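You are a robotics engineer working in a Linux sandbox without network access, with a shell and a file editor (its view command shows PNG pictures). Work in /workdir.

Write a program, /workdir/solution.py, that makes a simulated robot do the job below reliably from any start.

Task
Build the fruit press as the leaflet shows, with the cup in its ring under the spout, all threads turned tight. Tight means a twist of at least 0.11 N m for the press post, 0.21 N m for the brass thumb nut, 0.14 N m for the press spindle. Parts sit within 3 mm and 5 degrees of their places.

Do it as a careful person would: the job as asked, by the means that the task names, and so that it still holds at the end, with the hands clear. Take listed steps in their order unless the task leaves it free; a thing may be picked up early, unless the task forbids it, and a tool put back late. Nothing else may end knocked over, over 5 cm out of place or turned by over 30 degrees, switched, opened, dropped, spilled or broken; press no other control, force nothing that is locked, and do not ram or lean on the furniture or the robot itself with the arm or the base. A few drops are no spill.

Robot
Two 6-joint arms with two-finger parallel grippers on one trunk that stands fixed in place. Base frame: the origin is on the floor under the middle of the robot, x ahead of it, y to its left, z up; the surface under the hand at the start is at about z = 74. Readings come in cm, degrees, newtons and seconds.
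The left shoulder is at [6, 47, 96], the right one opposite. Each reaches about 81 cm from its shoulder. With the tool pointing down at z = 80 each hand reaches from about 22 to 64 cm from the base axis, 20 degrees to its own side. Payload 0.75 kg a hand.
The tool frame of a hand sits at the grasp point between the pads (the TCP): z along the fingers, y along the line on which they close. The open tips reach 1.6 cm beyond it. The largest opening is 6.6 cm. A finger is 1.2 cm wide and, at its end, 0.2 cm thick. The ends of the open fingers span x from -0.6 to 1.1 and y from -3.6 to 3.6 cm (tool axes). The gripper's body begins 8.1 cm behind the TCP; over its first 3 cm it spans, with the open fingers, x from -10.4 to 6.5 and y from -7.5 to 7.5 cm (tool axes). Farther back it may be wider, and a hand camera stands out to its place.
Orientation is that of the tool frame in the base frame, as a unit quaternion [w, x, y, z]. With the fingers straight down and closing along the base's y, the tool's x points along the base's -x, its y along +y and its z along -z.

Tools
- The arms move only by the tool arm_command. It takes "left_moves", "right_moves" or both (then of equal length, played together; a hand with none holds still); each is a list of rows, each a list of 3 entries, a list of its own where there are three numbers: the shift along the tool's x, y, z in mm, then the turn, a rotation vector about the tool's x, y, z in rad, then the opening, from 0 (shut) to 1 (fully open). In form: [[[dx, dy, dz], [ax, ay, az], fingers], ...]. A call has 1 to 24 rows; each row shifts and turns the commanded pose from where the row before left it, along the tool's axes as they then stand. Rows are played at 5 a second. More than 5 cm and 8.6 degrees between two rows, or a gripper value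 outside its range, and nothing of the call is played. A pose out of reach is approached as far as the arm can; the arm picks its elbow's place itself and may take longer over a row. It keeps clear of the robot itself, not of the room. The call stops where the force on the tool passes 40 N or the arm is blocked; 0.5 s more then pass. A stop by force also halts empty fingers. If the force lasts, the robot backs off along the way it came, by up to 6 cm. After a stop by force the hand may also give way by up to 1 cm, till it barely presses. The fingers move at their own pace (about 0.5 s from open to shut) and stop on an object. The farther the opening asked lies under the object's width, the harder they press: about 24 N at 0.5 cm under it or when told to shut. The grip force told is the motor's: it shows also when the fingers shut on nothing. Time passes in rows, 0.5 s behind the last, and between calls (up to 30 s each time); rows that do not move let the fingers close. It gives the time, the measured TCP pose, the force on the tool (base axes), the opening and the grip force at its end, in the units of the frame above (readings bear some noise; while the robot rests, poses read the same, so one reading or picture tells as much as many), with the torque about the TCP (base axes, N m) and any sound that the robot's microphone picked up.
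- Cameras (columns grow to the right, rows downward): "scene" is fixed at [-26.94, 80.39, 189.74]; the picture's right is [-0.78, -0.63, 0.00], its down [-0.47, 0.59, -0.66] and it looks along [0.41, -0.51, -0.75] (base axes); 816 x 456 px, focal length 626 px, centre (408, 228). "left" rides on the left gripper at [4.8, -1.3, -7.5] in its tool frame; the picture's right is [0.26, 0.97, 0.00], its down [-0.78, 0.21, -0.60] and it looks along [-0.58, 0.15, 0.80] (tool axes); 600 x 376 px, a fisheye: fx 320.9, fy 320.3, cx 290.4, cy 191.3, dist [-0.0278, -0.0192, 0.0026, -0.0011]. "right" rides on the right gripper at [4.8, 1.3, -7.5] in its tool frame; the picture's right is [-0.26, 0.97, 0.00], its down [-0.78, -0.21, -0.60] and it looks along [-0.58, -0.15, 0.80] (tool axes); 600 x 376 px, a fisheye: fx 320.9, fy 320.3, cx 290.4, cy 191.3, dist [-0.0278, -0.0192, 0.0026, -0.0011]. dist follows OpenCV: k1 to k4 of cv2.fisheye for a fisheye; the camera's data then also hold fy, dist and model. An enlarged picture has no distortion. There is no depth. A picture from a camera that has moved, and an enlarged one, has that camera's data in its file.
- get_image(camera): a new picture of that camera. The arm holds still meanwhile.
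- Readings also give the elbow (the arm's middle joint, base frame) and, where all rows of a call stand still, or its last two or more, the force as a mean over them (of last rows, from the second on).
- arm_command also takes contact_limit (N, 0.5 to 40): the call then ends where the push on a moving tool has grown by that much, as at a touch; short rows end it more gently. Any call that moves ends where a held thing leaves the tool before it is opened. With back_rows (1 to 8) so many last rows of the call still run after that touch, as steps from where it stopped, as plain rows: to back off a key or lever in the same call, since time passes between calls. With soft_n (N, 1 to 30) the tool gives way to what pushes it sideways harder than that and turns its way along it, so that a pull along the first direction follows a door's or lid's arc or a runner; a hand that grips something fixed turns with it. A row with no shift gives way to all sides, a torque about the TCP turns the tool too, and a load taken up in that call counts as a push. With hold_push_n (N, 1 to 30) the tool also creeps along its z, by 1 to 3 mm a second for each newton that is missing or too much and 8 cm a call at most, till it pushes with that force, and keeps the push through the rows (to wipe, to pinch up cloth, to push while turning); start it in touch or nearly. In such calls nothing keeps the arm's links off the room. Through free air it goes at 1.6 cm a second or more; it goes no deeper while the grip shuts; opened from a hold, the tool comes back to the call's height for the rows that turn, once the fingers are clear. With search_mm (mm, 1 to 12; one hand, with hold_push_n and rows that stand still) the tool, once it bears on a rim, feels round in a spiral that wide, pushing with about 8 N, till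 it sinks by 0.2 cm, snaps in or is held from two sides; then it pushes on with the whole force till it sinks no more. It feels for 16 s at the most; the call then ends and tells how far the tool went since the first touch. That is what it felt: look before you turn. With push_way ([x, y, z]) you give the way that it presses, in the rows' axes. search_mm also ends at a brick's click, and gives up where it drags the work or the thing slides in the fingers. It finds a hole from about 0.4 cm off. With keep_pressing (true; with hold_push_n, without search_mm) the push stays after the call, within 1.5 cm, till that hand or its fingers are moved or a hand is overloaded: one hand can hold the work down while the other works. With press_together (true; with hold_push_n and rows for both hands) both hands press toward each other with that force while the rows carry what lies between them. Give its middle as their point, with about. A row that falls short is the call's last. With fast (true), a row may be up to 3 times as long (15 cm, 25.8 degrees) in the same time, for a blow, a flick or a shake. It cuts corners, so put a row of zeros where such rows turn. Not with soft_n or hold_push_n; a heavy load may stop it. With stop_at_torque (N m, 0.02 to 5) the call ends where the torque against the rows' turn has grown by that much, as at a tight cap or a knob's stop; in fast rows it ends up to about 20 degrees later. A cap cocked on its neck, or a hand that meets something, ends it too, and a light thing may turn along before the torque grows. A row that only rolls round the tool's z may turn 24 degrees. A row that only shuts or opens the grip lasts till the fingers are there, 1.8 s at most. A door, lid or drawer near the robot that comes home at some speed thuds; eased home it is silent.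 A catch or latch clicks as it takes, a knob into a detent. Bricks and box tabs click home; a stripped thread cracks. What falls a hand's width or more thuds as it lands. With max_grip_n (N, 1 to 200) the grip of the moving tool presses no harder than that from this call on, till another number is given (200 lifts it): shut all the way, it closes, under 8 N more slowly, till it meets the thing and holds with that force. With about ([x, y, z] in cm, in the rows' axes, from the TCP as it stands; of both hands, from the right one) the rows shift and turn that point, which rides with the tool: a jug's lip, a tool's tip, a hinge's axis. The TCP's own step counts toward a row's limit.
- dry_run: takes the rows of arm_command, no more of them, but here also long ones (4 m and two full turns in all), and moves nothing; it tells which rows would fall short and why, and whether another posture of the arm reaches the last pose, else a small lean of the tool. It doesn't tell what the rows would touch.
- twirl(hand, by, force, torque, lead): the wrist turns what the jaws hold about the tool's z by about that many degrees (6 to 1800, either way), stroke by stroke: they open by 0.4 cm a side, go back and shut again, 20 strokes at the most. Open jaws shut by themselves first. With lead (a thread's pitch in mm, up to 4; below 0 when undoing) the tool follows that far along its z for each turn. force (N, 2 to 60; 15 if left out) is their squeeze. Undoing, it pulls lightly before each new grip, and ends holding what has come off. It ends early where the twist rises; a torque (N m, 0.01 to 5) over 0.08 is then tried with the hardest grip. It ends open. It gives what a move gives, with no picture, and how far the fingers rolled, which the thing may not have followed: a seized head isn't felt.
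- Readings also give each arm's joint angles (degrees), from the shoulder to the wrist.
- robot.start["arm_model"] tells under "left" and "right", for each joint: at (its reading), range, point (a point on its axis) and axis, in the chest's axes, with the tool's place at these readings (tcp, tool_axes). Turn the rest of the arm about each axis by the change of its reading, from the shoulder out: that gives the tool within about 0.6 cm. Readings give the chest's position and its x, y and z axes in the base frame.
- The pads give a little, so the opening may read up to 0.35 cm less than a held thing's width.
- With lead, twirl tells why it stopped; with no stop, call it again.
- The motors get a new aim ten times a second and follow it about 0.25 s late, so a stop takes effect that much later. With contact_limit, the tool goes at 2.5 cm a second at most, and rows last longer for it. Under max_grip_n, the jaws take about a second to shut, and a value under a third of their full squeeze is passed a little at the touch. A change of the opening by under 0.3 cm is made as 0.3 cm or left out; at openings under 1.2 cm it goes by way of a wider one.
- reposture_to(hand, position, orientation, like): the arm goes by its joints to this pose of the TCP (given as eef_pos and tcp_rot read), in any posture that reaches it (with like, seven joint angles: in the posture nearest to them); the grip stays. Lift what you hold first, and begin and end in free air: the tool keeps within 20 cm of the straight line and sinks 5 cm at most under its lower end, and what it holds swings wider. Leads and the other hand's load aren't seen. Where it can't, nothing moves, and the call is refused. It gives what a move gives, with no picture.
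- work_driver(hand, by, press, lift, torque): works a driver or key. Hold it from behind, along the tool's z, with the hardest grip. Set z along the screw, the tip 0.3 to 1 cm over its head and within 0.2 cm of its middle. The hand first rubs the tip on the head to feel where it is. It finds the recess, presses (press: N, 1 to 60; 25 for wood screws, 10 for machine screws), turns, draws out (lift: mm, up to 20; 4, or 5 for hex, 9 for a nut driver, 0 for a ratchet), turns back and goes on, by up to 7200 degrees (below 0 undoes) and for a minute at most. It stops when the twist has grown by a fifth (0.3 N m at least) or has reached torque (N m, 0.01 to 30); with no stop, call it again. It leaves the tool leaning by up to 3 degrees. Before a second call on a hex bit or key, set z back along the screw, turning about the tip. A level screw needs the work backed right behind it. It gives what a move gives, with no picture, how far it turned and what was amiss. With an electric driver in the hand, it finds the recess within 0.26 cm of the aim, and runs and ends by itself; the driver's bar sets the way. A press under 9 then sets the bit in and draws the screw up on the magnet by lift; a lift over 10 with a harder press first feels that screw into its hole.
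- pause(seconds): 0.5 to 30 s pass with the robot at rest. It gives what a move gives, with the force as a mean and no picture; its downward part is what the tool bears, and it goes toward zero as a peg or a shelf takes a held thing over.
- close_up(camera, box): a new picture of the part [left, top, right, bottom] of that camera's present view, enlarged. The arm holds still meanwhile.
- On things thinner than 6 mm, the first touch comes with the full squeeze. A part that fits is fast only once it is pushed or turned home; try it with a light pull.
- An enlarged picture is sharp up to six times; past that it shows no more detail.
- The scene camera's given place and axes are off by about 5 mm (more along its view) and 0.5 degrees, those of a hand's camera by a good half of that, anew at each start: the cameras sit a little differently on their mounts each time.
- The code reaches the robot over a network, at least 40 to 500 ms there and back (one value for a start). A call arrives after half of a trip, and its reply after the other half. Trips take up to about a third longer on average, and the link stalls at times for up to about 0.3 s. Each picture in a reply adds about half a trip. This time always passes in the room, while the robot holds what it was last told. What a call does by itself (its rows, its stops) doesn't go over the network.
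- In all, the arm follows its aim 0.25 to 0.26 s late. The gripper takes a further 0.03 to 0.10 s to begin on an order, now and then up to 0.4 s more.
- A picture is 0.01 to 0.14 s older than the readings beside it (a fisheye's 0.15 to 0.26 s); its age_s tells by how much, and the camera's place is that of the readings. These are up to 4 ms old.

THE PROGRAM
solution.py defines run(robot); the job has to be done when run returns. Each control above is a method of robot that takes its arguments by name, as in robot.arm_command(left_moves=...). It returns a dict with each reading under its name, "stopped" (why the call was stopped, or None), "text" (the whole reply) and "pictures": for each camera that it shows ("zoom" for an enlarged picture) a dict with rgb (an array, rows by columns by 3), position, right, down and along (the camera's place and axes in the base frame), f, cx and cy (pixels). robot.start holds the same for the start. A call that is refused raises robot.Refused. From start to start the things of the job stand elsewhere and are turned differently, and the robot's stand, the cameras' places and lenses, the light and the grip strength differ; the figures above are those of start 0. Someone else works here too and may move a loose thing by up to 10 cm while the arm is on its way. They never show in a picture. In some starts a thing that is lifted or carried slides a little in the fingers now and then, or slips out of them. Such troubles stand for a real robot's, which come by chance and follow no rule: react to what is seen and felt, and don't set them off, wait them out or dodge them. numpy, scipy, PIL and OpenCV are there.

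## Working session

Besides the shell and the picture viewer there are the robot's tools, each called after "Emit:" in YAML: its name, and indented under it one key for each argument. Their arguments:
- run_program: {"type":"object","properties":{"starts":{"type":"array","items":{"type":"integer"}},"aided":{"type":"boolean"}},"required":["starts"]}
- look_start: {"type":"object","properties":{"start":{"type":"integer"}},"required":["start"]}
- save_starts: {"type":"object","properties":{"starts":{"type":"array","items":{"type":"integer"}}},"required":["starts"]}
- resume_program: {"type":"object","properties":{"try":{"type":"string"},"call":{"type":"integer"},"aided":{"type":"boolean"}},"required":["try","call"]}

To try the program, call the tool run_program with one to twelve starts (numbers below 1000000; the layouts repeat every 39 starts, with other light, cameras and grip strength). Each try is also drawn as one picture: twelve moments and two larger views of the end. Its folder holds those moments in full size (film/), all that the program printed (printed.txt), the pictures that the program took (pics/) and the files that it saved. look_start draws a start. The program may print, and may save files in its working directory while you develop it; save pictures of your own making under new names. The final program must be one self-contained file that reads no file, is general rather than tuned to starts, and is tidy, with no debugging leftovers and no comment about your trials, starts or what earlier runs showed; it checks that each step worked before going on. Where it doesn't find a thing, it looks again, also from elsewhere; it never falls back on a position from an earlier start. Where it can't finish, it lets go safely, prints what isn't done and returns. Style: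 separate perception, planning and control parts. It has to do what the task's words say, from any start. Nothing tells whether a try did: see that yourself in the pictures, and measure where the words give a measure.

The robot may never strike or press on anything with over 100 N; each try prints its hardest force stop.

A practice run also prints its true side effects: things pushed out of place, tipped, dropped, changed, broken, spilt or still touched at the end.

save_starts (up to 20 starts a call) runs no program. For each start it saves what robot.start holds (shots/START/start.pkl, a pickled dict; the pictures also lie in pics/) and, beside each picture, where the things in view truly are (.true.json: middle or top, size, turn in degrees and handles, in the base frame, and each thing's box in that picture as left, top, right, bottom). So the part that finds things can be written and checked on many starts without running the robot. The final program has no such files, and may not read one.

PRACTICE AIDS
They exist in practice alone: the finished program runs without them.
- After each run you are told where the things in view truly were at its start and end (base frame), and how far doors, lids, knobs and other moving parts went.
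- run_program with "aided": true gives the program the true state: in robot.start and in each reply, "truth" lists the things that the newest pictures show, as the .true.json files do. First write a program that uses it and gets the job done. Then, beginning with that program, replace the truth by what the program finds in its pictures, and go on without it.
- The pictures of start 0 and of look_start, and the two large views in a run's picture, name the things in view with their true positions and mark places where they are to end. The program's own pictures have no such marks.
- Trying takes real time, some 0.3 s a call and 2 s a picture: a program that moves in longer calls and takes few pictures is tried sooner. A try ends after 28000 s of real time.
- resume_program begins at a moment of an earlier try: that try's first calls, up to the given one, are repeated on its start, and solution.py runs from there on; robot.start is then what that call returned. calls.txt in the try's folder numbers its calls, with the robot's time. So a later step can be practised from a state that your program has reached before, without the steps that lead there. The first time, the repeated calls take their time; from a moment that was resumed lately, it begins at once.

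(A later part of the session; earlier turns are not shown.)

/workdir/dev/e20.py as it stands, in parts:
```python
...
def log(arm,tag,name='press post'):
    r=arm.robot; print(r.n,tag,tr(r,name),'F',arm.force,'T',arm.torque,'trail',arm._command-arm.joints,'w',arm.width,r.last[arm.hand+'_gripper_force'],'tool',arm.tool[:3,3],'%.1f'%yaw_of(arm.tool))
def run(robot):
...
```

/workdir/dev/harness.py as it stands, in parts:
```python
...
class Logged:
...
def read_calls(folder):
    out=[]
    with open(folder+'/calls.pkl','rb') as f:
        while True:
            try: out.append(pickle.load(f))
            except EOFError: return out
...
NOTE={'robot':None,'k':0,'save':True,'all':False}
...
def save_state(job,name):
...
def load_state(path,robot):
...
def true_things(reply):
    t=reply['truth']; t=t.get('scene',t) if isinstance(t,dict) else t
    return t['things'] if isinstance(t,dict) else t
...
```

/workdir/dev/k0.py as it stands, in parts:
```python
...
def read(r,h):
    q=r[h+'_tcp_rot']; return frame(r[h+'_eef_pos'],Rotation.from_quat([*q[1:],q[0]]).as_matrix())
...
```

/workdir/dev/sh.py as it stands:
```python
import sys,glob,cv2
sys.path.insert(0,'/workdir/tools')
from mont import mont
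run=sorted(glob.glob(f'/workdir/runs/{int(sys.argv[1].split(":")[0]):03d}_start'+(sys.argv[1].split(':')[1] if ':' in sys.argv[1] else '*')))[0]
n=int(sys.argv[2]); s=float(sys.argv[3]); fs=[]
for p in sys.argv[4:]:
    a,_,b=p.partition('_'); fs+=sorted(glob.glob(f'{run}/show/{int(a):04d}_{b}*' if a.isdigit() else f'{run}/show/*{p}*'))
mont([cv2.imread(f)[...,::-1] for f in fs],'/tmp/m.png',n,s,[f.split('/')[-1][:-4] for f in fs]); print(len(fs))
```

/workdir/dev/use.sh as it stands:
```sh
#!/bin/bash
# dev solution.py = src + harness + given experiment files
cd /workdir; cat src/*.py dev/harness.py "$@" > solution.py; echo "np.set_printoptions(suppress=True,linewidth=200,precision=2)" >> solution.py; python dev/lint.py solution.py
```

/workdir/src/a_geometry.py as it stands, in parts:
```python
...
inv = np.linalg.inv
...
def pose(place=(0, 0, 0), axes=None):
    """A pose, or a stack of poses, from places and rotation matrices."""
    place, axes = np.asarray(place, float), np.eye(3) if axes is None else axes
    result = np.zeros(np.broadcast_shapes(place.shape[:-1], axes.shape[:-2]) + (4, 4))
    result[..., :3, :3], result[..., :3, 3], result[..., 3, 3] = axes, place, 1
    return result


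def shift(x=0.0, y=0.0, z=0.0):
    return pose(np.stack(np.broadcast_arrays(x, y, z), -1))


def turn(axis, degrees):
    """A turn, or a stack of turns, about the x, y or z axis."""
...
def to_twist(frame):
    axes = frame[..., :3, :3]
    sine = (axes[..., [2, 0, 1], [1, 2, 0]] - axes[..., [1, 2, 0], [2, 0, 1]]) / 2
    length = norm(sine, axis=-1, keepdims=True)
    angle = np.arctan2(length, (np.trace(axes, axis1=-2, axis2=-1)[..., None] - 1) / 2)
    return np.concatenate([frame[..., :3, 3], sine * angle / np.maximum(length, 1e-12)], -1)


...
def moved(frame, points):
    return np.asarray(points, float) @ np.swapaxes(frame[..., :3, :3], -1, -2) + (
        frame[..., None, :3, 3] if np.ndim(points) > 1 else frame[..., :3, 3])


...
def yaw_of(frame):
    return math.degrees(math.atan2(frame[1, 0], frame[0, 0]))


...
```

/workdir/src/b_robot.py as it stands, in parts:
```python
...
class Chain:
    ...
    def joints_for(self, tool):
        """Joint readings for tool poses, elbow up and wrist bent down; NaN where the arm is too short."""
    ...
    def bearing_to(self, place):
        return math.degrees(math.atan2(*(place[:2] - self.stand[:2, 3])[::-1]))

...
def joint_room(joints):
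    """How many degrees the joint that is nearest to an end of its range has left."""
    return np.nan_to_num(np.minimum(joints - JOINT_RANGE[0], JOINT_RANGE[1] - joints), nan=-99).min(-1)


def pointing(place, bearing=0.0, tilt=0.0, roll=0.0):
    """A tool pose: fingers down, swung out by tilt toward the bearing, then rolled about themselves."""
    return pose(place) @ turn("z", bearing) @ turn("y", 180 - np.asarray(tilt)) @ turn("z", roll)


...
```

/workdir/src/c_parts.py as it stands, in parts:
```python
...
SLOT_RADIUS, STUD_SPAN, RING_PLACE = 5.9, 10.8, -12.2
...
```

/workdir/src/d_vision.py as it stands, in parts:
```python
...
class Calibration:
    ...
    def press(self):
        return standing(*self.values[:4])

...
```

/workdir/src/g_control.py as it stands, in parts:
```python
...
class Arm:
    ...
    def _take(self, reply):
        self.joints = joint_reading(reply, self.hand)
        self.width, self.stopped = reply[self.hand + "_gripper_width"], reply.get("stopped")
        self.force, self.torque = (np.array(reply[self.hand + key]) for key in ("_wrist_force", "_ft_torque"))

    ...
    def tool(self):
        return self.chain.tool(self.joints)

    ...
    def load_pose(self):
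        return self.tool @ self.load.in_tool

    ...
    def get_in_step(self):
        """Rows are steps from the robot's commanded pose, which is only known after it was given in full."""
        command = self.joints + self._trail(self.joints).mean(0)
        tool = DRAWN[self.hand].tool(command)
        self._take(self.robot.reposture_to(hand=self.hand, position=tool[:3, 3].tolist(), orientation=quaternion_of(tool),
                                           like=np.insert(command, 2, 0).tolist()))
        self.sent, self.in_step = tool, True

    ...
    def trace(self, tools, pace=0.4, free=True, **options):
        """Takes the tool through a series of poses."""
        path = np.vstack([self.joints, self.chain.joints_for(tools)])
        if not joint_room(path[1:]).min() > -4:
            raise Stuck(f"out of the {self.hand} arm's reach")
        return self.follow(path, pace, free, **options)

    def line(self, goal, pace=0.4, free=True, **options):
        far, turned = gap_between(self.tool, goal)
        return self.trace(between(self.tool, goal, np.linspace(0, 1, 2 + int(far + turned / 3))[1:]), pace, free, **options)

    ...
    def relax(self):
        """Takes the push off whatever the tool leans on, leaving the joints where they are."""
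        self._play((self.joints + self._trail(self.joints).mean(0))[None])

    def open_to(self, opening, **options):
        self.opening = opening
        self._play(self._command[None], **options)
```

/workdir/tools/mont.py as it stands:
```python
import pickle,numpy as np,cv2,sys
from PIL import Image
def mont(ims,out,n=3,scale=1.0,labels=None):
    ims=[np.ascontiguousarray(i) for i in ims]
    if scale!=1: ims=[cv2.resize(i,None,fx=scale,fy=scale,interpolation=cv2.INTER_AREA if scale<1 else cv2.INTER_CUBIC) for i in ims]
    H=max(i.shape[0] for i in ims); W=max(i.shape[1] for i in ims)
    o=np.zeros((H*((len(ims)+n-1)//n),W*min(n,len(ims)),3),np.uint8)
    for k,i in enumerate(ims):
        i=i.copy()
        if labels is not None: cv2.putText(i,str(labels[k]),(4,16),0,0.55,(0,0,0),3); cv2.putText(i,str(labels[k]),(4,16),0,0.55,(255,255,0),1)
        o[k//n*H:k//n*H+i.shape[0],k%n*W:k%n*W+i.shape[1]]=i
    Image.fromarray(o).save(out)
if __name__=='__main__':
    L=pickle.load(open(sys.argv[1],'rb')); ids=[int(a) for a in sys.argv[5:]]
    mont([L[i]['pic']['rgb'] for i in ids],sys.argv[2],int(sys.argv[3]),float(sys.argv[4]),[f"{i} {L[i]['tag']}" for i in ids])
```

```bash
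cd /workdir; sed -i "s/r.last\[arm.hand+'_gripper_force'\]/r.last.get(arm.hand+'_gripper_force')/" dev/e20.py; dev/use.sh dev/e20.py; cat runs/021_start23/notes.txt; python dev/sh.py 21 3 0.9 locate_post measure
```

```text
[309] pick post 2 right cost=0.04 width=1.80 at=[ 0.   0.  10.3] tilt=10.00
[311] locate post rack support=0.71 seen=178 err=[ 0.05 -0.36 -0.06 -0.07 -0.09  0.17]
[311] locate post 2 support=0.83 seen=80 err=[-0.    0.   -0.    0.01  0.02 -0.  ]
[313] approach 0 off=0.17 miss=[0.09 0.12 0.13] force=[ 1.  -0.3  1.8]
[314] closed post 2 width=1.72 wanted=1.80 error=[ 0.14  0.09 -0.11 -0.43  0.1  -0.32] grip=33.20
[315] seat post cost=0.02 seat=0
[315] side view merit=3.23 stay=False sight=[-29.43   1.96  12.91]
[320] anchor left support=0.60 seen=332 err=[-0.09  0.19  0.   -0.08  0.34 -0.11]
[321] anchor right support=0.72 seen=132 err=[ 0.03 -0.07 -0.04  0.11 -0.05 -0.09]
[321] measure post 2 left support=0.74 seen=132 err=[-0.03  0.13  0.07  0.74  0.25  0.  ]
[321] measure post 2 right support=0.74 seen=132 err=[-0.03  0.13  0.07  0.74  0.25  0.  ]
4
```

Emit:
resume_program:
  try: "020_start23"
  call: 306
  aided: true

```text
start 23: the program ran to its end; ended at 579 s after 22 calls; force stops 0; side effects: fp post is still touched; picture: runs/022_start23/film.png
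truly, at the start (base frame, cm): oak stave middle [53.6, 41.9, 79.7], turned -99.0 degrees; oak stave middle [53.0, 37.8, 79.7], turned -99.0 degrees; oak stave middle [52.3, 33.6, 79.7], turned -99.0 degrees; oak stave middle [51.6, 29.5, 79.7], turned -99.0 degrees; oak stave middle [50.9, 25.3, 79.7], turned -99.0 degrees; oak stave middle [59.2, 41.0, 79.7], turned -99.0 degrees; oak stave middle [58.5, 36.9, 79.7], turned -99.0 degrees; oak stave middle [57.8, 32.7, 79.7], turned -99.0 degrees; oak stave middle [57.1, 28.6, 79.7], turned -99.0 degrees; oak stave middle [56.5, 24.4, 79.7], turned -99.0 degrees; basket hoop middle [56.4, -28.4, 74.8], turned -36.0 degrees; pressing ram middle [37.7, 30.0, 79.6], turned -80.0 degrees; press yoke middle [30.6, -24.9, 75.0], turned -89.0 degrees; enamel juice cup middle [36.4, 42.1, 75.7], turned -166.0 degrees; press post middle [38.3, -14.4, 83.7], turned -88.0 degrees; brass thumb nut middle [38.5, -19.3, 77.5], turned -88.0 degrees
truly, at the end (base frame, cm): oak stave middle [46.0, -0.9, 84.6], turned -90.0 degrees; oak stave middle [40.4, 3.1, 84.6], turned -162.0 degrees; oak stave middle [46.0, 10.9, 84.6], turned 90.0 degrees; oak stave middle [49.5, 0.2, 84.6], turned 126.0 degrees; oak stave middle [51.6, 3.2, 84.6], turned 162.0 degrees; oak stave middle [49.5, 9.8, 84.6], turned -126.0 degrees; oak stave middle [42.5, 9.7, 84.6], turned 126.0 degrees; oak stave middle [42.5, 0.3, 84.6], turned -125.0 degrees; oak stave middle [40.4, 6.8, 84.6], turned 162.0 degrees; oak stave middle [51.6, 6.8, 84.6], turned -162.0 degrees; basket hoop middle [46.0, 5.2, 88.9], turned 0.0 degrees; pressing ram middle [37.7, 30.0, 79.6], turned -80.0 degrees; press yoke middle [30.6, -24.9, 75.0], turned -89.0 degrees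; enamel juice cup middle [36.4, 42.1, 75.7], turned -166.0 degrees; press post middle [46.0, -5.8, 88.5], turned 170.0 degrees; brass thumb nut middle [38.6, -19.3, 77.5], turned -88.0 degrees
315 lifted ([38.4, -14.5, 86.2], -87.0, 1) F [-0.2 -0.3 -3.9] T [ 0.06 -0.07 -0.02] trail [ 0.11 -2.14 -1.09 -0.05  0.24  0.4 ] w 1.72 33.3 tool [ 38.07 -14.9   90.54] 92.9
321 hover ([46.0, -5.7, 89.9], 170.0, 0) F [-4.4 -6.  -3.4] T [ 0.07 -0.02 -0.02] trail [ 0.25 -0.71 -1.01 -0.26  0.17 -0.16] w 1.72 None tool [45.23 -5.83 94.28] -9.9
323 near ([45.9, -5.8, 89.0], 170.0, 0) F [5.  6.5 0.3] T [-0.06  0.08  0.  ] trail [ 0.19 -2.47 -0.29 -0.01  0.03 -0.04] w 1.72 33.2 tool [45.22 -5.86 93.3 ] -10.1
324 push -0.2 ([46.0, -5.8, 88.8], 170.0, 0) F [ 4.6  6.1 -1.1] T [-0.09  0.    0.01] trail [-0.19 -2.45 -0.12  0.23 -0.03 -0.12] w 1.72 33.0 tool [45.29 -5.87 93.13] -9.6
325 push -0.5 ([46.0, -5.8, 88.8], 170.0, 0) F [ 4.6  6.1 -1.1] T [-0.06  0.08 -0.02] trail [-0.17 -2.42  0.36  0.25 -0.43  0.45] w 1.72 33.3 tool [45.33 -5.88 93.11] -9.8
326 push -0.8 ([46.0, -5.8, 88.5], 170.0, 0) F [ 3.7  5.3 -1. ] T [-0.09  0.04 -0.02] trail [-0.16 -2.4   0.41  0.22 -0.53  0.18] w 1.72 32.8 tool [45.32 -5.89 92.86] -10.1
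seen [  0.04 -10.83   7.61] 0.28541047523016033
```

View /tmp/m.png

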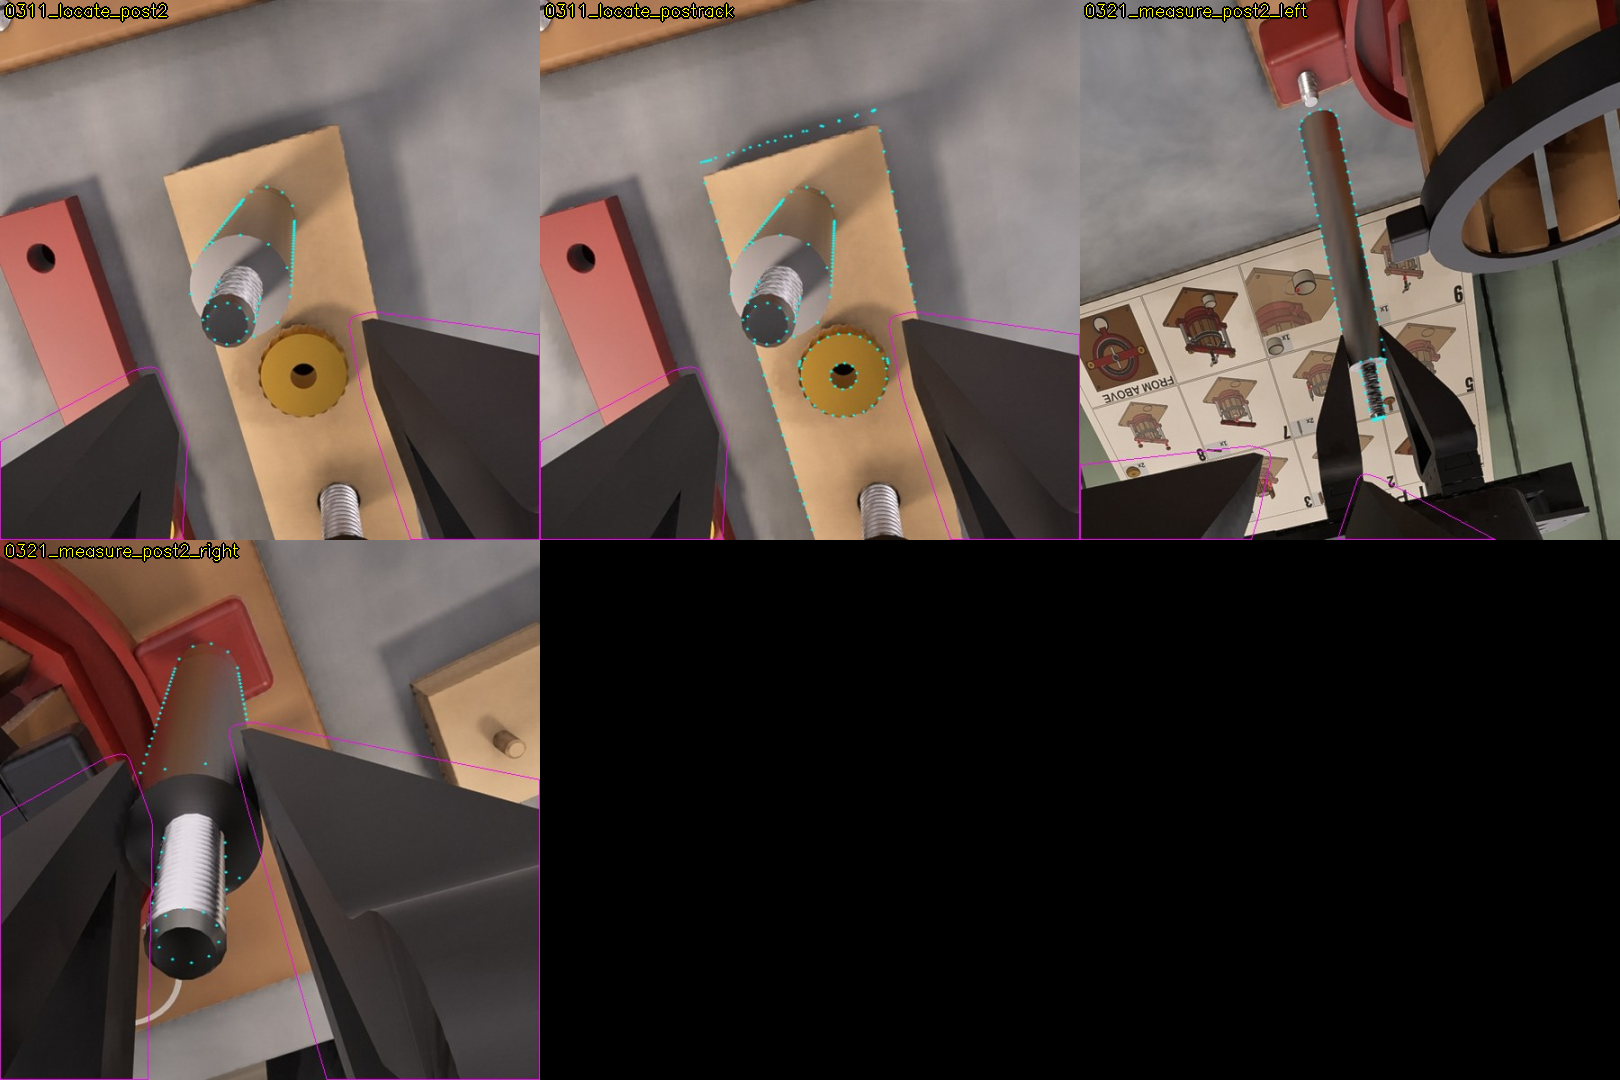

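```bash
cd /workdir; ls runs/022_start23/state; cat > dev/elog.py <<'E'
def tr(robot,name):
    o=[o for o in true_things(robot.last) if o['name']==name]
    return (o[0]['centre'],o[0]['yaw'],o[0]['tilt']) if o else None
def log(arm,tag,name='press post'):
    r=arm.robot; print(r.n,tag,tr(r,name),'F',arm.force.round(0),'T',arm.torque,'trail',arm._command-arm.joints,'w',arm.width,r.last.get(arm.hand+'_gripper_force'),'z %.2f yaw %.1f'%(arm.tool[2,3],yaw_of(arm.tool)))
def resume(robot,path):
    path=glob.glob('/workdir/runs/'+path.replace('/','*/state/')+'*')[0]
    robot=NOTE['robot']=Logged(robot,int(os.path.basename(path).split('_')[0])); return robot,load_state(path,robot)
E
cat > dev/e21.py <<'E'
def run(robot):
    robot,job=resume(robot,'022/328'); W=job.world; arm=job.arms['right']; part,press=arm.load,W.press
    axis=press@shift(0,-STUD_SPAN,0); T0=arm.tool
    def at(phi,down): return axis@shift(z=-down)@turn('z',phi)@inv(axis)@T0
    for d in (0.6,0.9,1.2): arm.line(at(0,d)@arm.bias,0.2,free=False); log(arm,f'push {d}')
    T0=arm.tool
    print([ (p,int(joint_room(arm.chain.joints_for(at(p,0))))) for p in range(-180,181,20)])
    phi=0
    for step in [30,30,-30,-30,-30,-30,-30]:
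        arm.trace(np.array([at(phi+step*k/5,0.6) for k in range(1,6)]),0.6,free=False); phi+=step; log(arm,f'turn {phi}')
    save_state(job,'turned')
    arm.line(at(phi,-1.0),0.2,free=False); log(arm,'pull')
E
dev/use.sh dev/elog.py dev/e21.py
```

```text
321_hover.pkl
328_pushed.pkl
```

Emit:
resume_program:
  try: "022_start23"
  call: 328
  aided: true

```text
start 23: the program crashed; ended at 585 s after 4 calls; force stops 0; side effects: fp post is still touched; picture: runs/023_start23/film.png
truly, at the start (base frame, cm): oak stave middle [53.6, 41.9, 79.7], turned -99.0 degrees; oak stave middle [53.0, 37.8, 79.7], turned -99.0 degrees; oak stave middle [52.3, 33.6, 79.7], turned -99.0 degrees; oak stave middle [51.6, 29.5, 79.7], turned -99.0 degrees; oak stave middle [50.9, 25.3, 79.7], turned -99.0 degrees; oak stave middle [59.2, 41.0, 79.7], turned -99.0 degrees; oak stave middle [58.5, 36.9, 79.7], turned -99.0 degrees; oak stave middle [57.8, 32.7, 79.7], turned -99.0 degrees; oak stave middle [57.1, 28.6, 79.7], turned -99.0 degrees; oak stave middle [56.5, 24.4, 79.7], turned -99.0 degrees; basket hoop middle [56.4, -28.4, 74.8], turned -36.0 degrees; pressing ram middle [37.7, 30.0, 79.6], turned -80.0 degrees; press yoke middle [30.6, -24.9, 75.0], turned -89.0 degrees; enamel juice cup middle [36.4, 42.1, 75.7], turned -166.0 degrees; press post middle [38.3, -14.4, 83.7], turned -88.0 degrees; brass thumb nut middle [38.5, -19.3, 77.5], turned -88.0 degrees
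truly, at the end (base frame, cm): oak stave middle [46.0, -0.9, 84.6], turned -90.0 degrees; oak stave middle [40.4, 3.1, 84.6], turned -162.0 degrees; oak stave middle [46.0, 10.9, 84.6], turned 90.0 degrees; oak stave middle [49.5, 0.2, 84.6], turned 126.0 degrees; oak stave middle [51.6, 3.2, 84.6], turned 162.0 degrees; oak stave middle [49.5, 9.8, 84.6], turned -126.0 degrees; oak stave middle [42.5, 9.7, 84.6], turned 126.0 degrees; oak stave middle [42.5, 0.3, 84.6], turned -125.0 degrees; oak stave middle [40.4, 6.8, 84.6], turned 162.0 degrees; oak stave middle [51.6, 6.8, 84.6], turned -162.0 degrees; basket hoop middle [46.0, 5.2, 88.9], turned 0.0 degrees; pressing ram middle [37.7, 30.0, 79.6], turned -80.0 degrees; press yoke middle [30.6, -24.9, 75.0], turned -89.0 degrees; enamel juice cup middle [36.4, 42.1, 75.7], turned -166.0 degrees; press post middle [46.0, -5.8, 88.4], turned 173.0 degrees; brass thumb nut middle [38.6, -19.3, 77.5], turned -88.0 degrees
329 push 0.6 ([46.0, -5.8, 88.4], 170.0, 0) F [-1. -0. 11.] T [-0.06  0.12  0.02] trail [ 0.39 -0.39  0.22  0.13 -0.46  0.04] w 1.72 33.6 z 92.71 yaw -10.2
330 push 0.9 ([46.0, -5.8, 88.4], 170.0, 0) F [-2. -1. 13.] T [-0.06  0.17 -0.04] trail [ 0.24 -0.25  0.48  0.1  -0.77 -0.07] w 1.72 33.2 z 92.70 yaw -10.1
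331 push 1.2 ([46.0, -5.8, 88.4], 170.0, 0) F [-4. -2. 15.] T [-0.1   0.15 -0.01] trail [-0.23  0.03  0.5   0.34 -0.85 -0.1 ] w 1.72 33.0 z 92.69 yaw -10.1
[(-180, -99), (-160, -99), (-140, -99), (-120, -99), (-100, -99), (-80, -99), (-60, -99), (-40, -1), (-20, 13), (0, 22), (20, 27), (40, 7), (60, -7), (80, 14), (100, 27), (120, 21), (140, 12), (160, -4), (180, -99)]
332 turn 30 ([46.0, -5.8, 88.4], 173.0, 0) F [4. 6. 3.] T [-0.09  0.04 -0.13] trail [-0.14 -2.06  0.52  0.21 -0.46 -1.12] w 1.72 33.2 z 92.70 yaw 18.9
Traceback (most recent call last):
  File "solution.py", line 1940, in run
    arm.trace(np.array([at(phi+step*k/5,0.6) for k in range(1,6)]),0.6,free=False); phi+=step; log(arm,f'turn {phi}')
    ~~~~~~~~~^^^^^^^^^^^^^^^^^^^^^^^^^^^^^^^^^^^^^^^^^^^^^^^^^^^^^^^^^^^^^^^^^^^^^
  File "solution.py", line 1575, in trace
    raise Stuck(f"out of the {self.hand} arm's reach")
<run_path>.Stuck: out of the right arm's reach
```

```bash
cd /workdir; cat > dev/e21.py <<'E'
def run(robot):
    robot,job=resume(robot,'022/328'); W=job.world; arm=job.arms['right']; part,press=arm.load,W.press
    axis=press@shift(0,-STUD_SPAN,0); T0=arm.tool
    def at(phi,down): return axis@shift(z=-down)@turn('z',phi)@inv(axis)@T0
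    for d in (0.5,): arm.line(at(0,d)@arm.bias,0.2,free=False); log(arm,f'push {d}')
    T0=arm.tool
    phi=0
    def go(step,down=0.4):
        nonlocal phi
        arm.trace(np.array([at(phi+step*k/5,down) for k in range(1,6)]),0.6,free=False); phi+=step; log(arm,f'turn {phi}')
    go(-15); go(-15)
    for k in range(6):
        arm.relax(); arm.open_to(2.6); log(arm,'open')
        go(70,0); arm.open_to(0); log(arm,'shut'); T0[2,3]=arm.tool[2,3]
        go(-35); go(-35)
    save_state(job,'turned')
    arm.line(at(phi,-1.0),0.2,free=False); log(arm,'pull')
E
dev/use.sh dev/elog.py dev/e21.py
```

```text
(no output)
```

Emit:
resume_program:
  try: "022_start23"
  call: 328
  aided: true

```text
start 23: the program ran to its end; ended at 670 s after 41 calls; force stops 0; side effects: fp post is still touched; picture: runs/024_start23/film.png
truly, at the start (base frame, cm): oak stave middle [53.6, 41.9, 79.7], turned -99.0 degrees; oak stave middle [53.0, 37.8, 79.7], turned -99.0 degrees; oak stave middle [52.3, 33.6, 79.7], turned -99.0 degrees; oak stave middle [51.6, 29.5, 79.7], turned -99.0 degrees; oak stave middle [50.9, 25.3, 79.7], turned -99.0 degrees; oak stave middle [59.2, 41.0, 79.7], turned -99.0 degrees; oak stave middle [58.5, 36.9, 79.7], turned -99.0 degrees; oak stave middle [57.8, 32.7, 79.7], turned -99.0 degrees; oak stave middle [57.1, 28.6, 79.7], turned -99.0 degrees; oak stave middle [56.5, 24.4, 79.7], turned -99.0 degrees; basket hoop middle [56.4, -28.4, 74.8], turned -36.0 degrees; pressing ram middle [37.7, 30.0, 79.6], turned -80.0 degrees; press yoke middle [30.6, -24.9, 75.0], turned -89.0 degrees; enamel juice cup middle [36.4, 42.1, 75.7], turned -166.0 degrees; press post middle [38.3, -14.4, 83.7], turned -88.0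 degrees; brass thumb nut middle [38.5, -19.3, 77.5], turned -88.0 degrees
truly, at the end (base frame, cm): oak stave middle [46.0, -0.9, 84.6], turned -90.0 degrees; oak stave middle [40.4, 3.1, 84.6], turned -162.0 degrees; oak stave middle [46.0, 10.9, 84.6], turned 90.0 degrees; oak stave middle [49.5, 0.2, 84.6], turned 126.0 degrees; oak stave middle [51.6, 3.2, 84.6], turned 162.0 degrees; oak stave middle [49.5, 9.8, 84.6], turned -126.0 degrees; oak stave middle [42.5, 9.7, 84.6], turned 126.0 degrees; oak stave middle [42.5, 0.3, 84.6], turned -125.0 degrees; oak stave middle [40.4, 6.8, 84.6], turned 162.0 degrees; oak stave middle [51.6, 6.8, 84.6], turned -162.0 degrees; basket hoop middle [46.0, 5.2, 88.9], turned 0.0 degrees; pressing ram middle [37.7, 30.0, 79.6], turned -80.0 degrees; press yoke middle [30.6, -24.9, 75.0], turned -89.0 degrees; enamel juice cup middle [36.4, 42.1, 75.7], turned -166.0 degrees; press post middle [46.0, -5.8, 88.3], turned 81.0 degrees; brass thumb nut middle [38.6, -19.3, 77.5], turned -88.0 degrees
l [ 0.41 -1.67  1.6   0.14 -1.75  0.32] w 1.72 33.2 z 92.73 yaw -40.8
351 open ([46.0, -5.8, 88.3], -74.0, 0) F [3. 5. 0.] T [-0.08  0.02 -0.03] trail [ 0.04 -1.87 -0.02 -0.01  0.15  0.  ] w 2.63 0.0 z 92.67 yaw -40.9
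352 turn 40 ([46.0, -5.8, 88.3], -74.0, 0) F [ 5.  6. -0.] T [-0.09  0.02 -0.01] trail [-0.14 -2.43  0.12  0.19  0.06 -0.2 ] w 2.63 0.0 z 92.84 yaw 29.7
353 shut ([46.0, -5.8, 88.3], -74.0, 0) F [5. 6. 0.] T [-0.05  0.07  0.  ] trail [-0.13 -2.4   0.02  0.09  0.15 -0.19] w 1.72 32.9 z 92.82 yaw 29.7
354 turn 5 ([46.0, -5.8, 88.3], -108.0, 0) F [-4. -6.  1.] T [0.01 0.01 0.02] trail [ 0.48 -0.49 -0.5  -0.24 -0.08  0.51] w 1.72 33.2 z 92.81 yaw -5.5
355 turn -30 ([46.0, -5.8, 88.3], -144.0, 0) F [ -8. -10.   1.] T [ 0.19 -0.05  0.04] trail [ 0.42 -1.18  0.73  0.11 -1.19  0.15] w 1.72 33.1 z 92.79 yaw -40.9
357 open ([46.0, -5.8, 88.3], -144.0, 0) F [-2. -4. -1.] T [0.09 0.   0.02] trail [ 0.05 -1.75 -0.03 -0.07 -0.37  0.  ] w 2.63 0.0 z 92.85 yaw -41.0
359 turn 40 ([46.0, -5.8, 88.3], -144.0, 0) F [ 0.  1. -1.] T [ 0.05 -0.08  0.  ] trail [-0.19 -2.44  0.2   0.25 -0.47 -0.12] w 2.63 0.1 z 92.87 yaw 29.9
360 shut ([46.0, -5.8, 88.3], -144.0, 0) F [2. 2. 0.] T [-0.02 -0.08 -0.01] trail [-0.21 -2.42  0.21  0.2  -0.48 -0.07] w 1.72 32.8 z 92.89 yaw 29.9
361 turn 5 ([46.0, -5.8, 88.3], -178.0, 0) F [-7. -8.  1.] T [0.13 0.09 0.01] trail [ 0.29 -0.67 -0.22 -0.1  -0.56  0.44] w 1.72 33.4 z 92.86 yaw -5.3
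362 turn -30 ([46.0, -5.8, 88.3], 149.0, 0) F [-5. -7.  7.] T [-0.09  0.18  0.  ] trail [ 0.31 -1.49  1.28  0.03 -1.6   0.62] w 1.72 33.5 z 92.83 yaw -40.4
364 open ([46.0, -5.8, 88.3], 149.0, 0) F [4. 6. 1.] T [-0.08  0.04 -0.03] trail [ 0.01 -2.27  0.9   0.01 -0.48  0.08] w 2.63 0.0 z 92.86 yaw -40.5
365 turn 40 ([46.0, -5.8, 88.3], 149.0, 0) F [6. 6. 1.] T [-0.06  0.05 -0.01] trail [-0.07 -2.48  0.36  0.11 -0.19  0.02] w 2.63 0.0 z 93.01 yaw 29.9
366 shut ([46.0, -5.8, 88.3], 149.0, 0) F [ 6.  7. -1.] T [ 0.    0.07 -0.01] trail [-0.08 -2.25 -0.07 -0.    0.26  0.  ] w 1.72 32.8 z 93.01 yaw 29.9
367 turn 5 ([46.0, -5.8, 88.3], 115.0, 0) F [-6. -7.  1.] T [ 0.19 -0.11  0.05] trail [ 0.41 -0.66 -0.23 -0.04 -0.27  0.36] w 1.72 32.9 z 92.98 yaw -5.5
368 turn -30 ([46.0, -5.8, 88.3], 81.0, 0) F [ -8. -10.   0.] T [ 0.18 -0.16  0.06] trail [ 0.46 -1.38  1.08  0.01 -1.41  0.66] w 1.72 32.6 z 92.96 yaw -40.5
369 pull ([46.0, -5.8, 88.3], 81.0, 0) F [ 1. -0.  0.] T [ 0.03 -0.01 -0.02] trail [ 0.48 -2.63  0.87  0.19 -0.91 -0.36] w 1.72 32.8 z 92.99 yaw -40.6
```

```bash
cd /workdir; head -14 runs/024_start23/printed.txt | cut -c1-200; ls runs/024_start23/state; cat > dev/e22.py <<'E'
def run(robot):
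    robot,job=resume(robot,'024/368'); W=job.world; arm=job.arms['right']; part,press=arm.load,W.press
    axis=inv(press)@arm.load_pose; print(axis[:3,3])
    c=arm.load_pose[:3,3]+[0,0,10.0]
    arm.relax(); arm.open_to(3.0); arm.load=None
    goal=pointing(c,arm.chain.bearing_to(c),0)@shift(0,0,-0.6)
    print(arm.chain.joints_for(goal))
    arm.line(goal,0.4); arm.line(goal,0.2); log(arm,'upright'); print(to_twist(inv(goal)@arm.tool))
    for k in range(2):
        r=robot.twirl(hand='right',by=1800,lead=1.25,force=15,torque=0.12); arm._take(r); log(arm,'twirl'); print(r['text'].split('left_eef')[0][:600], r['text'].split('chest axes')[-1][60:])
    arm.get_in_step(); log(arm,'step')
    save_state(job,'twirled')
    arm.open_to(0); T0=arm.tool; log(arm,'shut')
    for k in range(12):
        arm.line(T0@turn('z',5*(k+1)),0.4,free=False); log(arm,f'turn {5*(k+1)}')
E
dev/use.sh dev/elog.py dev/e22.py
```

```text
329 push 0.5 ([46.0, -5.8, 88.4], 170.0, 0) F [ 0.  1. 11.] T [-0.14  0.17 -0.03] trail [ 0.39 -0.44  0.2   0.12 -0.36  0.  ] w 1.72 33.1 z 92.74 yaw -10.3
330 turn -15 ([46.0, -5.8, 88.4], 155.0, 0) F [-5. -5.  3.] T [-0.12  0.12 -0.02] trail [ 0.22 -0.27 -0.9  -0.03 -0.06  0.47] w 1.72 33.1 z 92.75 yaw -25.2
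331 turn -30 ([46.0, -5.8, 88.4], 140.0, 0) F [-7. -8.  2.] T [-0.04  0.1   0.04] trail [ 0.25 -0.32 -0.84 -0.11 -0.11  0.38] w 1.72 33.1 z 92.74 yaw -40.4
333 open ([46.0, -5.8, 88.4], 140.0, 0) F [-2. -2. -2.] T [ 0.03 -0.02 -0.02] trail [-0.   -1.76 -0.09  0.04 -0.3  -0.13] w 2.63 0.0 z 92.75 yaw -40.6
334 turn 40 ([46.0, -5.8, 88.4], 140.0, 0) F [4. 6. 0.] T [-0.11  0.03  0.02] trail [-0.03 -2.51  0.33  0.09 -0.36 -0.18] w 2.63 0.1 z 92.79 yaw 29.6
335 shut ([46.0, -5.8, 88.4], 140.0, 0) F [6. 6. 1.] T [-0.01  0.12  0.02] trail [-0.09 -2.46  0.13 -0.03 -0.13 -0.11] w 1.72 33.0 z 92.74 yaw 29.7
336 turn 5 ([46.0, -5.8, 88.4], 105.0, 0) F [-4. -7.  1.] T [ 0.13 -0.09  0.05] trail [ 0.39 -0.44 -0.67 -0.12 -0.03  0.52] w 1.72 33.0 z 92.70 yaw -5.3
337 turn -30 ([46.0, -5.8, 88.4], 70.0, 0) F [ -7. -10.   0.] T [ 0.12 -0.21  0.06] trail [ 0.37 -1.49  1.28  0.11 -1.55  0.24] w 1.72 33.3 z 92.69 yaw -40.8
339 open ([46.0, -5.8, 88.4], 70.0, 0) F [-2. -3. -0.] T [0.01 0.02 0.03] trail [ 0.05 -1.52  0.75 -0.06 -0.65  0.11] w 2.63 0.1 z 93.38 yaw -41.0
340 turn 40 ([46.0, -5.8, 88.4], 70.0, 0) F [5. 6. 1.] T [-0.06  0.04 -0.03] trail [-0.13 -2.41  0.15  0.09 -0.01 -0.29] w 2.63 0.0 z 92.82 yaw 29.6
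341 shut ([46.0, -5.8, 88.4], 70.0, 0) F [ 2.  3. -2.] T [ 0.12 -0.12 -0.02] trail [-0.14 -2.39  0.14  0.08 -0.1  -0.3 ] w 1.72 33.3 z 92.83 yaw 29.6
342 turn 5 ([46.0, -5.8, 88.4], 34.0, 0) F [-5. -7.  1.] T [ 0.24 -0.02  0.05] trail [ 0.34 -0.55 -0.52  0.06 -0.09  0.17] w 1.72 33.1 z 92.77 yaw -5.6
343 turn -30 ([46.0, -5.8, 88.3], -2.0, 0) F [ -9. -12.   0.] T [ 0.15 -0.08  0.03] trail [ 0.39 -1.68  1.58  0.14 -1.77  0.41] w 1.72 33.3 z 92.75 yaw -40.7
345 open ([46.0, -5.8, 88.3], -2.0, 0) F [4. 5. 0.] T [-0.1   0.06 -0.01] trail [ 0.   -1.94  0.78 -0.   -0.29  0.06] w 2.63 0.0 z 93.04 yaw -40.8
368_turned.pkl
```

Emit:
resume_program:
  try: "024_start23"
  call: 368
  aided: true

```text
start 23: the program crashed; ended at 671 s after 2 calls; force stops 0; side effects: none; picture: runs/025_start23/film.png
truly, at the start (base frame, cm): oak stave middle [53.6, 41.9, 79.7], turned -99.0 degrees; oak stave middle [53.0, 37.8, 79.7], turned -99.0 degrees; oak stave middle [52.3, 33.6, 79.7], turned -99.0 degrees; oak stave middle [51.6, 29.5, 79.7], turned -99.0 degrees; oak stave middle [50.9, 25.3, 79.7], turned -99.0 degrees; oak stave middle [59.2, 41.0, 79.7], turned -99.0 degrees; oak stave middle [58.5, 36.9, 79.7], turned -99.0 degrees; oak stave middle [57.8, 32.7, 79.7], turned -99.0 degrees; oak stave middle [57.1, 28.6, 79.7], turned -99.0 degrees; oak stave middle [56.5, 24.4, 79.7], turned -99.0 degrees; basket hoop middle [56.4, -28.4, 74.8], turned -36.0 degrees; pressing ram middle [37.7, 30.0, 79.6], turned -80.0 degrees; press yoke middle [30.6, -24.9, 75.0], turned -89.0 degrees; enamel juice cup middle [36.4, 42.1, 75.7], turned -166.0 degrees; press post middle [38.3, -14.4, 83.7], turned -88.0 degrees; brass thumb nut middle [38.5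, -19.3, 77.5], turned -88.0 degrees
truly, at the end (base frame, cm): oak stave middle [46.0, -0.9, 84.6], turned -90.0 degrees; oak stave middle [40.4, 3.1, 84.6], turned -162.0 degrees; oak stave middle [46.0, 10.9, 84.6], turned 90.0 degrees; oak stave middle [49.5, 0.2, 84.6], turned 126.0 degrees; oak stave middle [51.6, 3.2, 84.6], turned 162.0 degrees; oak stave middle [49.5, 9.8, 84.6], turned -126.0 degrees; oak stave middle [42.5, 9.7, 84.6], turned 126.0 degrees; oak stave middle [42.5, 0.3, 84.6], turned -125.0 degrees; oak stave middle [40.4, 6.8, 84.6], turned 162.0 degrees; oak stave middle [51.6, 6.8, 84.6], turned -162.0 degrees; basket hoop middle [46.0, 5.2, 88.9], turned 0.0 degrees; pressing ram middle [37.7, 30.0, 79.6], turned -80.0 degrees; press yoke middle [30.6, -24.9, 75.0], turned -89.0 degrees; enamel juice cup middle [36.4, 42.1, 75.7], turned -166.0 degrees; press post middle [46.0, -5.8, 88.3], turned 80.0 degrees; brass thumb nut middle [38.6, -19.3, 77.5], turned -88.0 degrees
[  0.22 -11.04   7.66]
[46.9  52.72 32.37 -2.92 93.82  0.34]
Traceback (most recent call last):
  File "solution.py", line 1938, in run
    arm.line(goal,0.4); arm.line(goal,0.2); log(arm,'upright'); print(to_twist(inv(goal)@arm.tool))
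    ~~~~~~~~^^^^^^^^^^
  File "solution.py", line 1580, in line
    return self.trace(between(self.tool, goal, np.linspace(0, 1, 2 + int(far + turned / 3))[1:]), pace, free, **options)
           ~~~~~~~~~~^^^^^^^^^^^^^^^^^^^^^^^^^^^^^^^^^^^^^^^^^^^^^^^^^^^^^^^^^^^^^^^^^^^^^^^^^^^^^^^^^^^^^^^^^^^^^^^^^^^
  File "solution.py", line 1575, in trace
    raise Stuck(f"out of the {self.hand} arm's reach")
<run_path>.Stuck: out of the right arm's reach
```

```bash
cd /workdir; head -30 runs/025_start23/printed.txt | cut -c1-700
```

```text
[  0.22 -11.04   7.66]
[46.9  52.72 32.37 -2.92 93.82  0.34]
Traceback (most recent call last):
  File "solution.py", line 1938, in run
    arm.line(goal,0.4); arm.line(goal,0.2); log(arm,'upright'); print(to_twist(inv(goal)@arm.tool))
    ~~~~~~~~^^^^^^^^^^
  File "solution.py", line 1580, in line
    return self.trace(between(self.tool, goal, np.linspace(0, 1, 2 + int(far + turned / 3))[1:]), pace, free, **options)
           ~~~~~~~~~~^^^^^^^^^^^^^^^^^^^^^^^^^^^^^^^^^^^^^^^^^^^^^^^^^^^^^^^^^^^^^^^^^^^^^^^^^^^^^^^^^^^^^^^^^^^^^^^^^^^
  File "solution.py", line 1575, in trace
    raise Stuck(f"out of the {self.hand} arm's reach")
<run_path>.Stuck: out of the right arm's reach
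```

```bash
cd /workdir; python - <<'E'
s=open('dev/e22.py').read()
s=s.replace("c=arm.load_pose[:3,3]+[0,0,10.0]","c=moved(press,(0,-10.8,17.2))")
s=s.replace("arm.line(goal,0.4); arm.line","arm.trace(np.array([pose(c)@turn('z',a)@pose(-c)@arm.tool for a in range(5,51,5)])); arm.line(goal,0.4); arm.line")
s=s.replace("goal=pointing(c,arm.chain.bearing_to(c),0)@shift(0,0,-0.6)","goal=pointing(c,arm.chain.bearing_to(c),0,20)@shift(0,0,-0.6)")
open('dev/e22.py','w').write(s)
E
dev/use.sh dev/elog.py dev/e22.py
```

```text
(no output)
```

Emit:
resume_program:
  try: "024_start23"
  call: 368
  aided: true

```text
start 23: the program ran to its end; ended at 822 s after 25 calls; force stops 6, the hardest at 56 N; side effects: fp post is still touched; picture: runs/026_start23/film.png
truly, at the start (base frame, cm): oak stave middle [53.6, 41.9, 79.7], turned -99.0 degrees; oak stave middle [53.0, 37.8, 79.7], turned -99.0 degrees; oak stave middle [52.3, 33.6, 79.7], turned -99.0 degrees; oak stave middle [51.6, 29.5, 79.7], turned -99.0 degrees; oak stave middle [50.9, 25.3, 79.7], turned -99.0 degrees; oak stave middle [59.2, 41.0, 79.7], turned -99.0 degrees; oak stave middle [58.5, 36.9, 79.7], turned -99.0 degrees; oak stave middle [57.8, 32.7, 79.7], turned -99.0 degrees; oak stave middle [57.1, 28.6, 79.7], turned -99.0 degrees; oak stave middle [56.5, 24.4, 79.7], turned -99.0 degrees; basket hoop middle [56.4, -28.4, 74.8], turned -36.0 degrees; pressing ram middle [37.7, 30.0, 79.6], turned -80.0 degrees; press yoke middle [30.6, -24.9, 75.0], turned -89.0 degrees; enamel juice cup middle [36.4, 42.1, 75.7], turned -166.0 degrees; press post middle [38.3, -14.4, 83.7], turned -88.0 degrees; brass thumb nut middle [38.5, -19.3, 77.5], turned -88.0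 degrees
truly, at the end (base frame, cm): oak stave middle [46.0, -0.7, 84.6], turned -90.0 degrees; oak stave middle [40.4, 3.1, 84.6], turned -162.0 degrees; oak stave middle [46.0, 10.9, 84.6], turned 90.0 degrees; oak stave middle [49.4, 0.4, 84.6], turned 126.0 degrees; oak stave middle [51.4, 3.2, 84.6], turned 162.0 degrees; oak stave middle [49.5, 9.8, 84.6], turned -126.0 degrees; oak stave middle [42.5, 9.8, 84.6], turned 126.0 degrees; oak stave middle [42.5, 0.3, 84.6], turned -126.0 degrees; oak stave middle [40.4, 6.8, 84.6], turned 162.0 degrees; oak stave middle [51.6, 6.7, 84.6], turned -162.0 degrees; basket hoop middle [45.7, 5.4, 88.9], turned 11.0 degrees; pressing ram middle [37.7, 30.0, 79.6], turned -80.0 degrees; press yoke middle [30.6, -24.9, 75.0], turned -89.0 degrees; enamel juice cup middle [36.4, 42.1, 75.7], turned -166.0 degrees; press post middle [46.0, -5.8, 88.2], turned -151.0 degrees; brass thumb nut middle [38.6, -19.3, 77.5], turned -88.0 degrees
4   0.12 -0.9   3.14] w 0.51 32.4 z 88.27 yaw 125.5
385 turn 20 ([46.0, -5.8, 88.2], -114.0, 0) F [-19. -19.   0.] T [ 0.75 -0.92  0.67] trail [-0.16 -0.65 -1.41  0.11 -1.47  4.14] w 0.51 32.7 z 88.31 yaw 121.5
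386 turn 25 ([46.0, -5.8, 88.2], -118.0, 0) F [-21. -21.   2.] T [ 1.12 -0.96  0.77] trail [-0.17 -0.62 -1.53 -0.01 -1.95  4.64] w 0.49 32.7 z 88.27 yaw 117.0
387 turn 30 ([46.0, -5.8, 88.2], -122.0, 0) F [-25. -25.   4.] T [ 1.31 -0.72  0.87] trail [-0.22 -0.52 -1.74 -0.27 -2.21  5.59] w 0.49 33.2 z 88.27 yaw 113.0
   STOP 388 stopped in row 7 (right hand): the force on the tool passed its limit at 41 N (the readings are from after the stop); the commanded pose is now the measured one
388 turn 35 ([46.0, -5.8, 88.2], -126.0, 0) F [-1. -1.  6.] T [ 0.47 -0.25  0.18] trail [ 0.01  0.   -0.   -0.03  0.01  0.05] w 0.49 33.0 z 88.30 yaw 109.6
   STOP 389 stopped in row 8 (right hand): the force on the tool passed its limit at 48 N (the readings are from after the stop); the commanded pose is now the measured one
389 turn 40 ([46.0, -5.8, 88.2], -129.0, 0) F [-1. -1.  6.] T [ 0.56 -0.29  0.21] trail [ 0.01 -0.1   0.18 -0.02 -0.16  0.  ] w 0.49 33.0 z 88.31 yaw 105.9
   STOP 390 stopped in row 7 (right hand): the force on the tool passed its limit at 51 N (the readings are from after the stop); the commanded pose is now the measured one
390 turn 45 ([46.0, -5.8, 88.2], -133.0, 0) F [-0. -1.  7.] T [ 0.47 -0.23  0.14] trail [ 0.01 -0.04  0.08 -0.03 -0.07  0.03] w 0.49 33.2 z 88.31 yaw 101.8
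   STOP 391 stopped in row 7 (right hand): the force on the tool passed its limit at 50 N (the readings are from after the stop); the commanded pose is now the measured one
391 turn 50 ([46.0, -5.8, 88.2], -137.0, 0) F [-1. -0.  6.] T [ 0.55 -0.33  0.16] trail [ 0.03 -0.05  0.1  -0.07 -0.09  0.11] w 0.49 32.5 z 88.32 yaw 98.2
   STOP 392 stopped in row 8 (right hand): the force on the tool passed its limit at 56 N (the readings are from after the stop); the commanded pose is now the measured one
392 turn 55 ([46.0, -5.8, 88.2], -146.0, 0) F [ 1. -0.  7.] T [ 0.28 -0.24  0.08] trail [ 0.03 -0.02  0.04 -0.08 -0.03  0.05] w 0.52 33.2 z 88.32 yaw 93.9
   STOP 393 stopped in row 8 (right hand): the force on the tool passed its limit at 54 N (the readings are from after the stop); the commanded pose is now the measured one
393 turn 60 ([46.0, -5.8, 88.2], -151.0, 0) F [-4. -5.  3.] T [ 0.62 -0.58  0.17] trail [ 0.01 -0.06  0.12 -0.02 -0.1   0.08] w 0.53 33.0 z 88.34 yaw 88.9
```

```bash
cd /workdir; head -14 runs/026_start23/printed.txt | cut -c1-700
```

```text
[  0.22 -11.04   7.66]
[47.22 52.62 33.44 -2.91 92.84 20.34]
377 upright ([46.0, -5.8, 88.3], 80.0, 0) F [6. 7. 1.] T [-0.09  0.01 -0.03] trail [ 0.24 -3.1   1.31  0.03 -0.73 -0.12] w 3.02 0.0 z 91.84 yaw -153.6
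[-0.1   0.05 -0.04 -0.   -0.   -0.  ]
378 twirl ([46.0, -5.8, 88.2], -46.0, 0) F [-3. -4. -1.] T [ 0.08 -0.02 -0.02] trail [   0.96   -1.45   -8.31   -0.56    8.65 -155.25] w 6.6 0.1 z 88.47 yaw 50.6
t: 762.5
 s rolled: 132.0
strokes: 4
   STOP 379 the grip shut on nothing
379 twirl ([46.0, -5.8, 88.2], -98.0, 0) F [-1. -1.  2.] T [-0.03  0.12  0.06] trail [  2.37  -1.62  -8.23   0.92   8.36 -66.84] w 0.51 17.0 z 88.33 yaw 137.7
t: 797.3
 
fingers rolled: 32.0
strokes: 1
```

```bash
cd /workdir; export OMP_NUM_THREADS=1; cat > /tmp/a.py <<'E'
exec(open('/workdir/dev/lib.py').read())
C=read_calls('runs/026_start23')
for n,kw,e in C:
    if n=='twirl': print(kw); print(e['text']); print([k for k in e])
E
python /tmp/a.py
```

```text
{'hand': 'right', 'by': 1800, 'lead': 1.25, 'force': 15, 'torque': 0.12}
t: 762.5
left_eef_pos: [23.11, -7.7, 103.68]
left_tcp_rot: [0.523, 0.279, 0.797, 0.116]
left_wrist_force: [-0.2, -0.4, -0.2]
left_mean force: [0.14, -0.01, 0.19]
left_ft_torque: [0.0, 0.01, -0.01]
left_gripper_width: 1.59
left_gripper_force: 0.0
left_joint angles: [90.9, 37.2, 0.0, 60.7, -65.5, 81.4, 62.8]
left_elbow: [5.6, 24.1, 116.3]
right_eef_pos: [46.51, -5.46, 88.23]
right_tcp_rot: [0.011, 0.901, 0.433, 0.028]
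right_wrist_force: [-3.1, -3.7, -1.4]
right_mean force: [-3.38, -3.25, -0.71]
right_ft_torque: [0.08, -0.02, -0.02]
right_gripper_width: 6.6
right_gripper_force: 0.1
right_joint angles: [46.5, 51.3, 0.0, 42.4, -2.3, 83.6, 175.3]
right_elbow: [24.7, -27.3, 110.12]
chest position: [0.01, -0.02, 96.0]
chest axes: [[1.0, 0.0, 0.0], [0.0, 1.0, 0.0], [0.0, 0.0, 1.0]]
fingers rolled: 132.0
strokes: 4
['stopped', 'text', 't', 'left_eef_pos', 'left_tcp_rot', 'left_wrist_force', 'left_mean force', 'left_ft_torque', 'left_gripper_width', 'left_gripper_force', 'left_joint angles', 'left_elbow', 'right_eef_pos', 'right_tcp_rot', 'right_wrist_force', 'right_mean force', 'right_ft_torque', 'right_gripper_width', 'right_gripper_force', 'right_joint angles', 'right_elbow', 'chest position', 'chest axes', 'fingers rolled', 'strokes', 'truth', 'pictures']
{'hand': 'right', 'by': 1800, 'lead': 1.25, 'force': 15, 'torque': 0.12}
t: 797.3
left_eef_pos: [23.1, -7.7, 103.68]
left_tcp_rot: [0.523, 0.279, 0.797, 0.116]
left_wrist_force: [0.1, -1.5, -0.5]
left_mean force: [-0.13, 0.08, -0.14]
left_ft_torque: [0.0, 0.01, 0.0]
left_gripper_width: 1.59
left_gripper_force: 0.0
left_joint angles: [90.9, 37.2, 0.0, 60.7, -65.5, 81.4, 62.8]
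left_elbow: [5.6, 24.1, 116.3]
right_eef_pos: [47.82, -6.9, 88.12]
right_tcp_rot: [0.038, 0.354, 0.934, 0.005]
right_wrist_force: [-0.8, -1.4, 2.2]
right_mean force: [-1.05, -1.17, 2.04]
right_ft_torque: [-0.03, 0.12, 0.06]
right_gripper_width: 0.51
right_gripper_force: 17.0
right_joint angles: [45.1, 51.5, 0.0, 42.3, -3.8, 83.9, 86.9]
right_elbow: [25.2, -27.72, 110.0]
chest position: [-0.0, -0.02, 96.0]
chest axes: [[1.0, 0.0, 0.0001], [0.0, 1.0, 0.0], [-0.0001, 0.0, 1.0]]
fingers rolled: 32.0
strokes: 1
stopped: the grip shut on nothing
['stopped', 'text', 't', 'left_eef_pos', 'left_tcp_rot', 'left_wrist_force', 'left_mean force', 'left_ft_torque', 'left_gripper_width', 'left_gripper_force', 'left_joint angles', 'left_elbow', 'right_eef_pos', 'right_tcp_rot', 'right_wrist_force', 'right_mean force', 'right_ft_torque', 'right_gripper_width', 'right_gripper_force', 'right_joint angles', 'right_elbow', 'chest position', 'chest axes', 'fingers rolled', 'strokes', 'truth', 'pictures']
```

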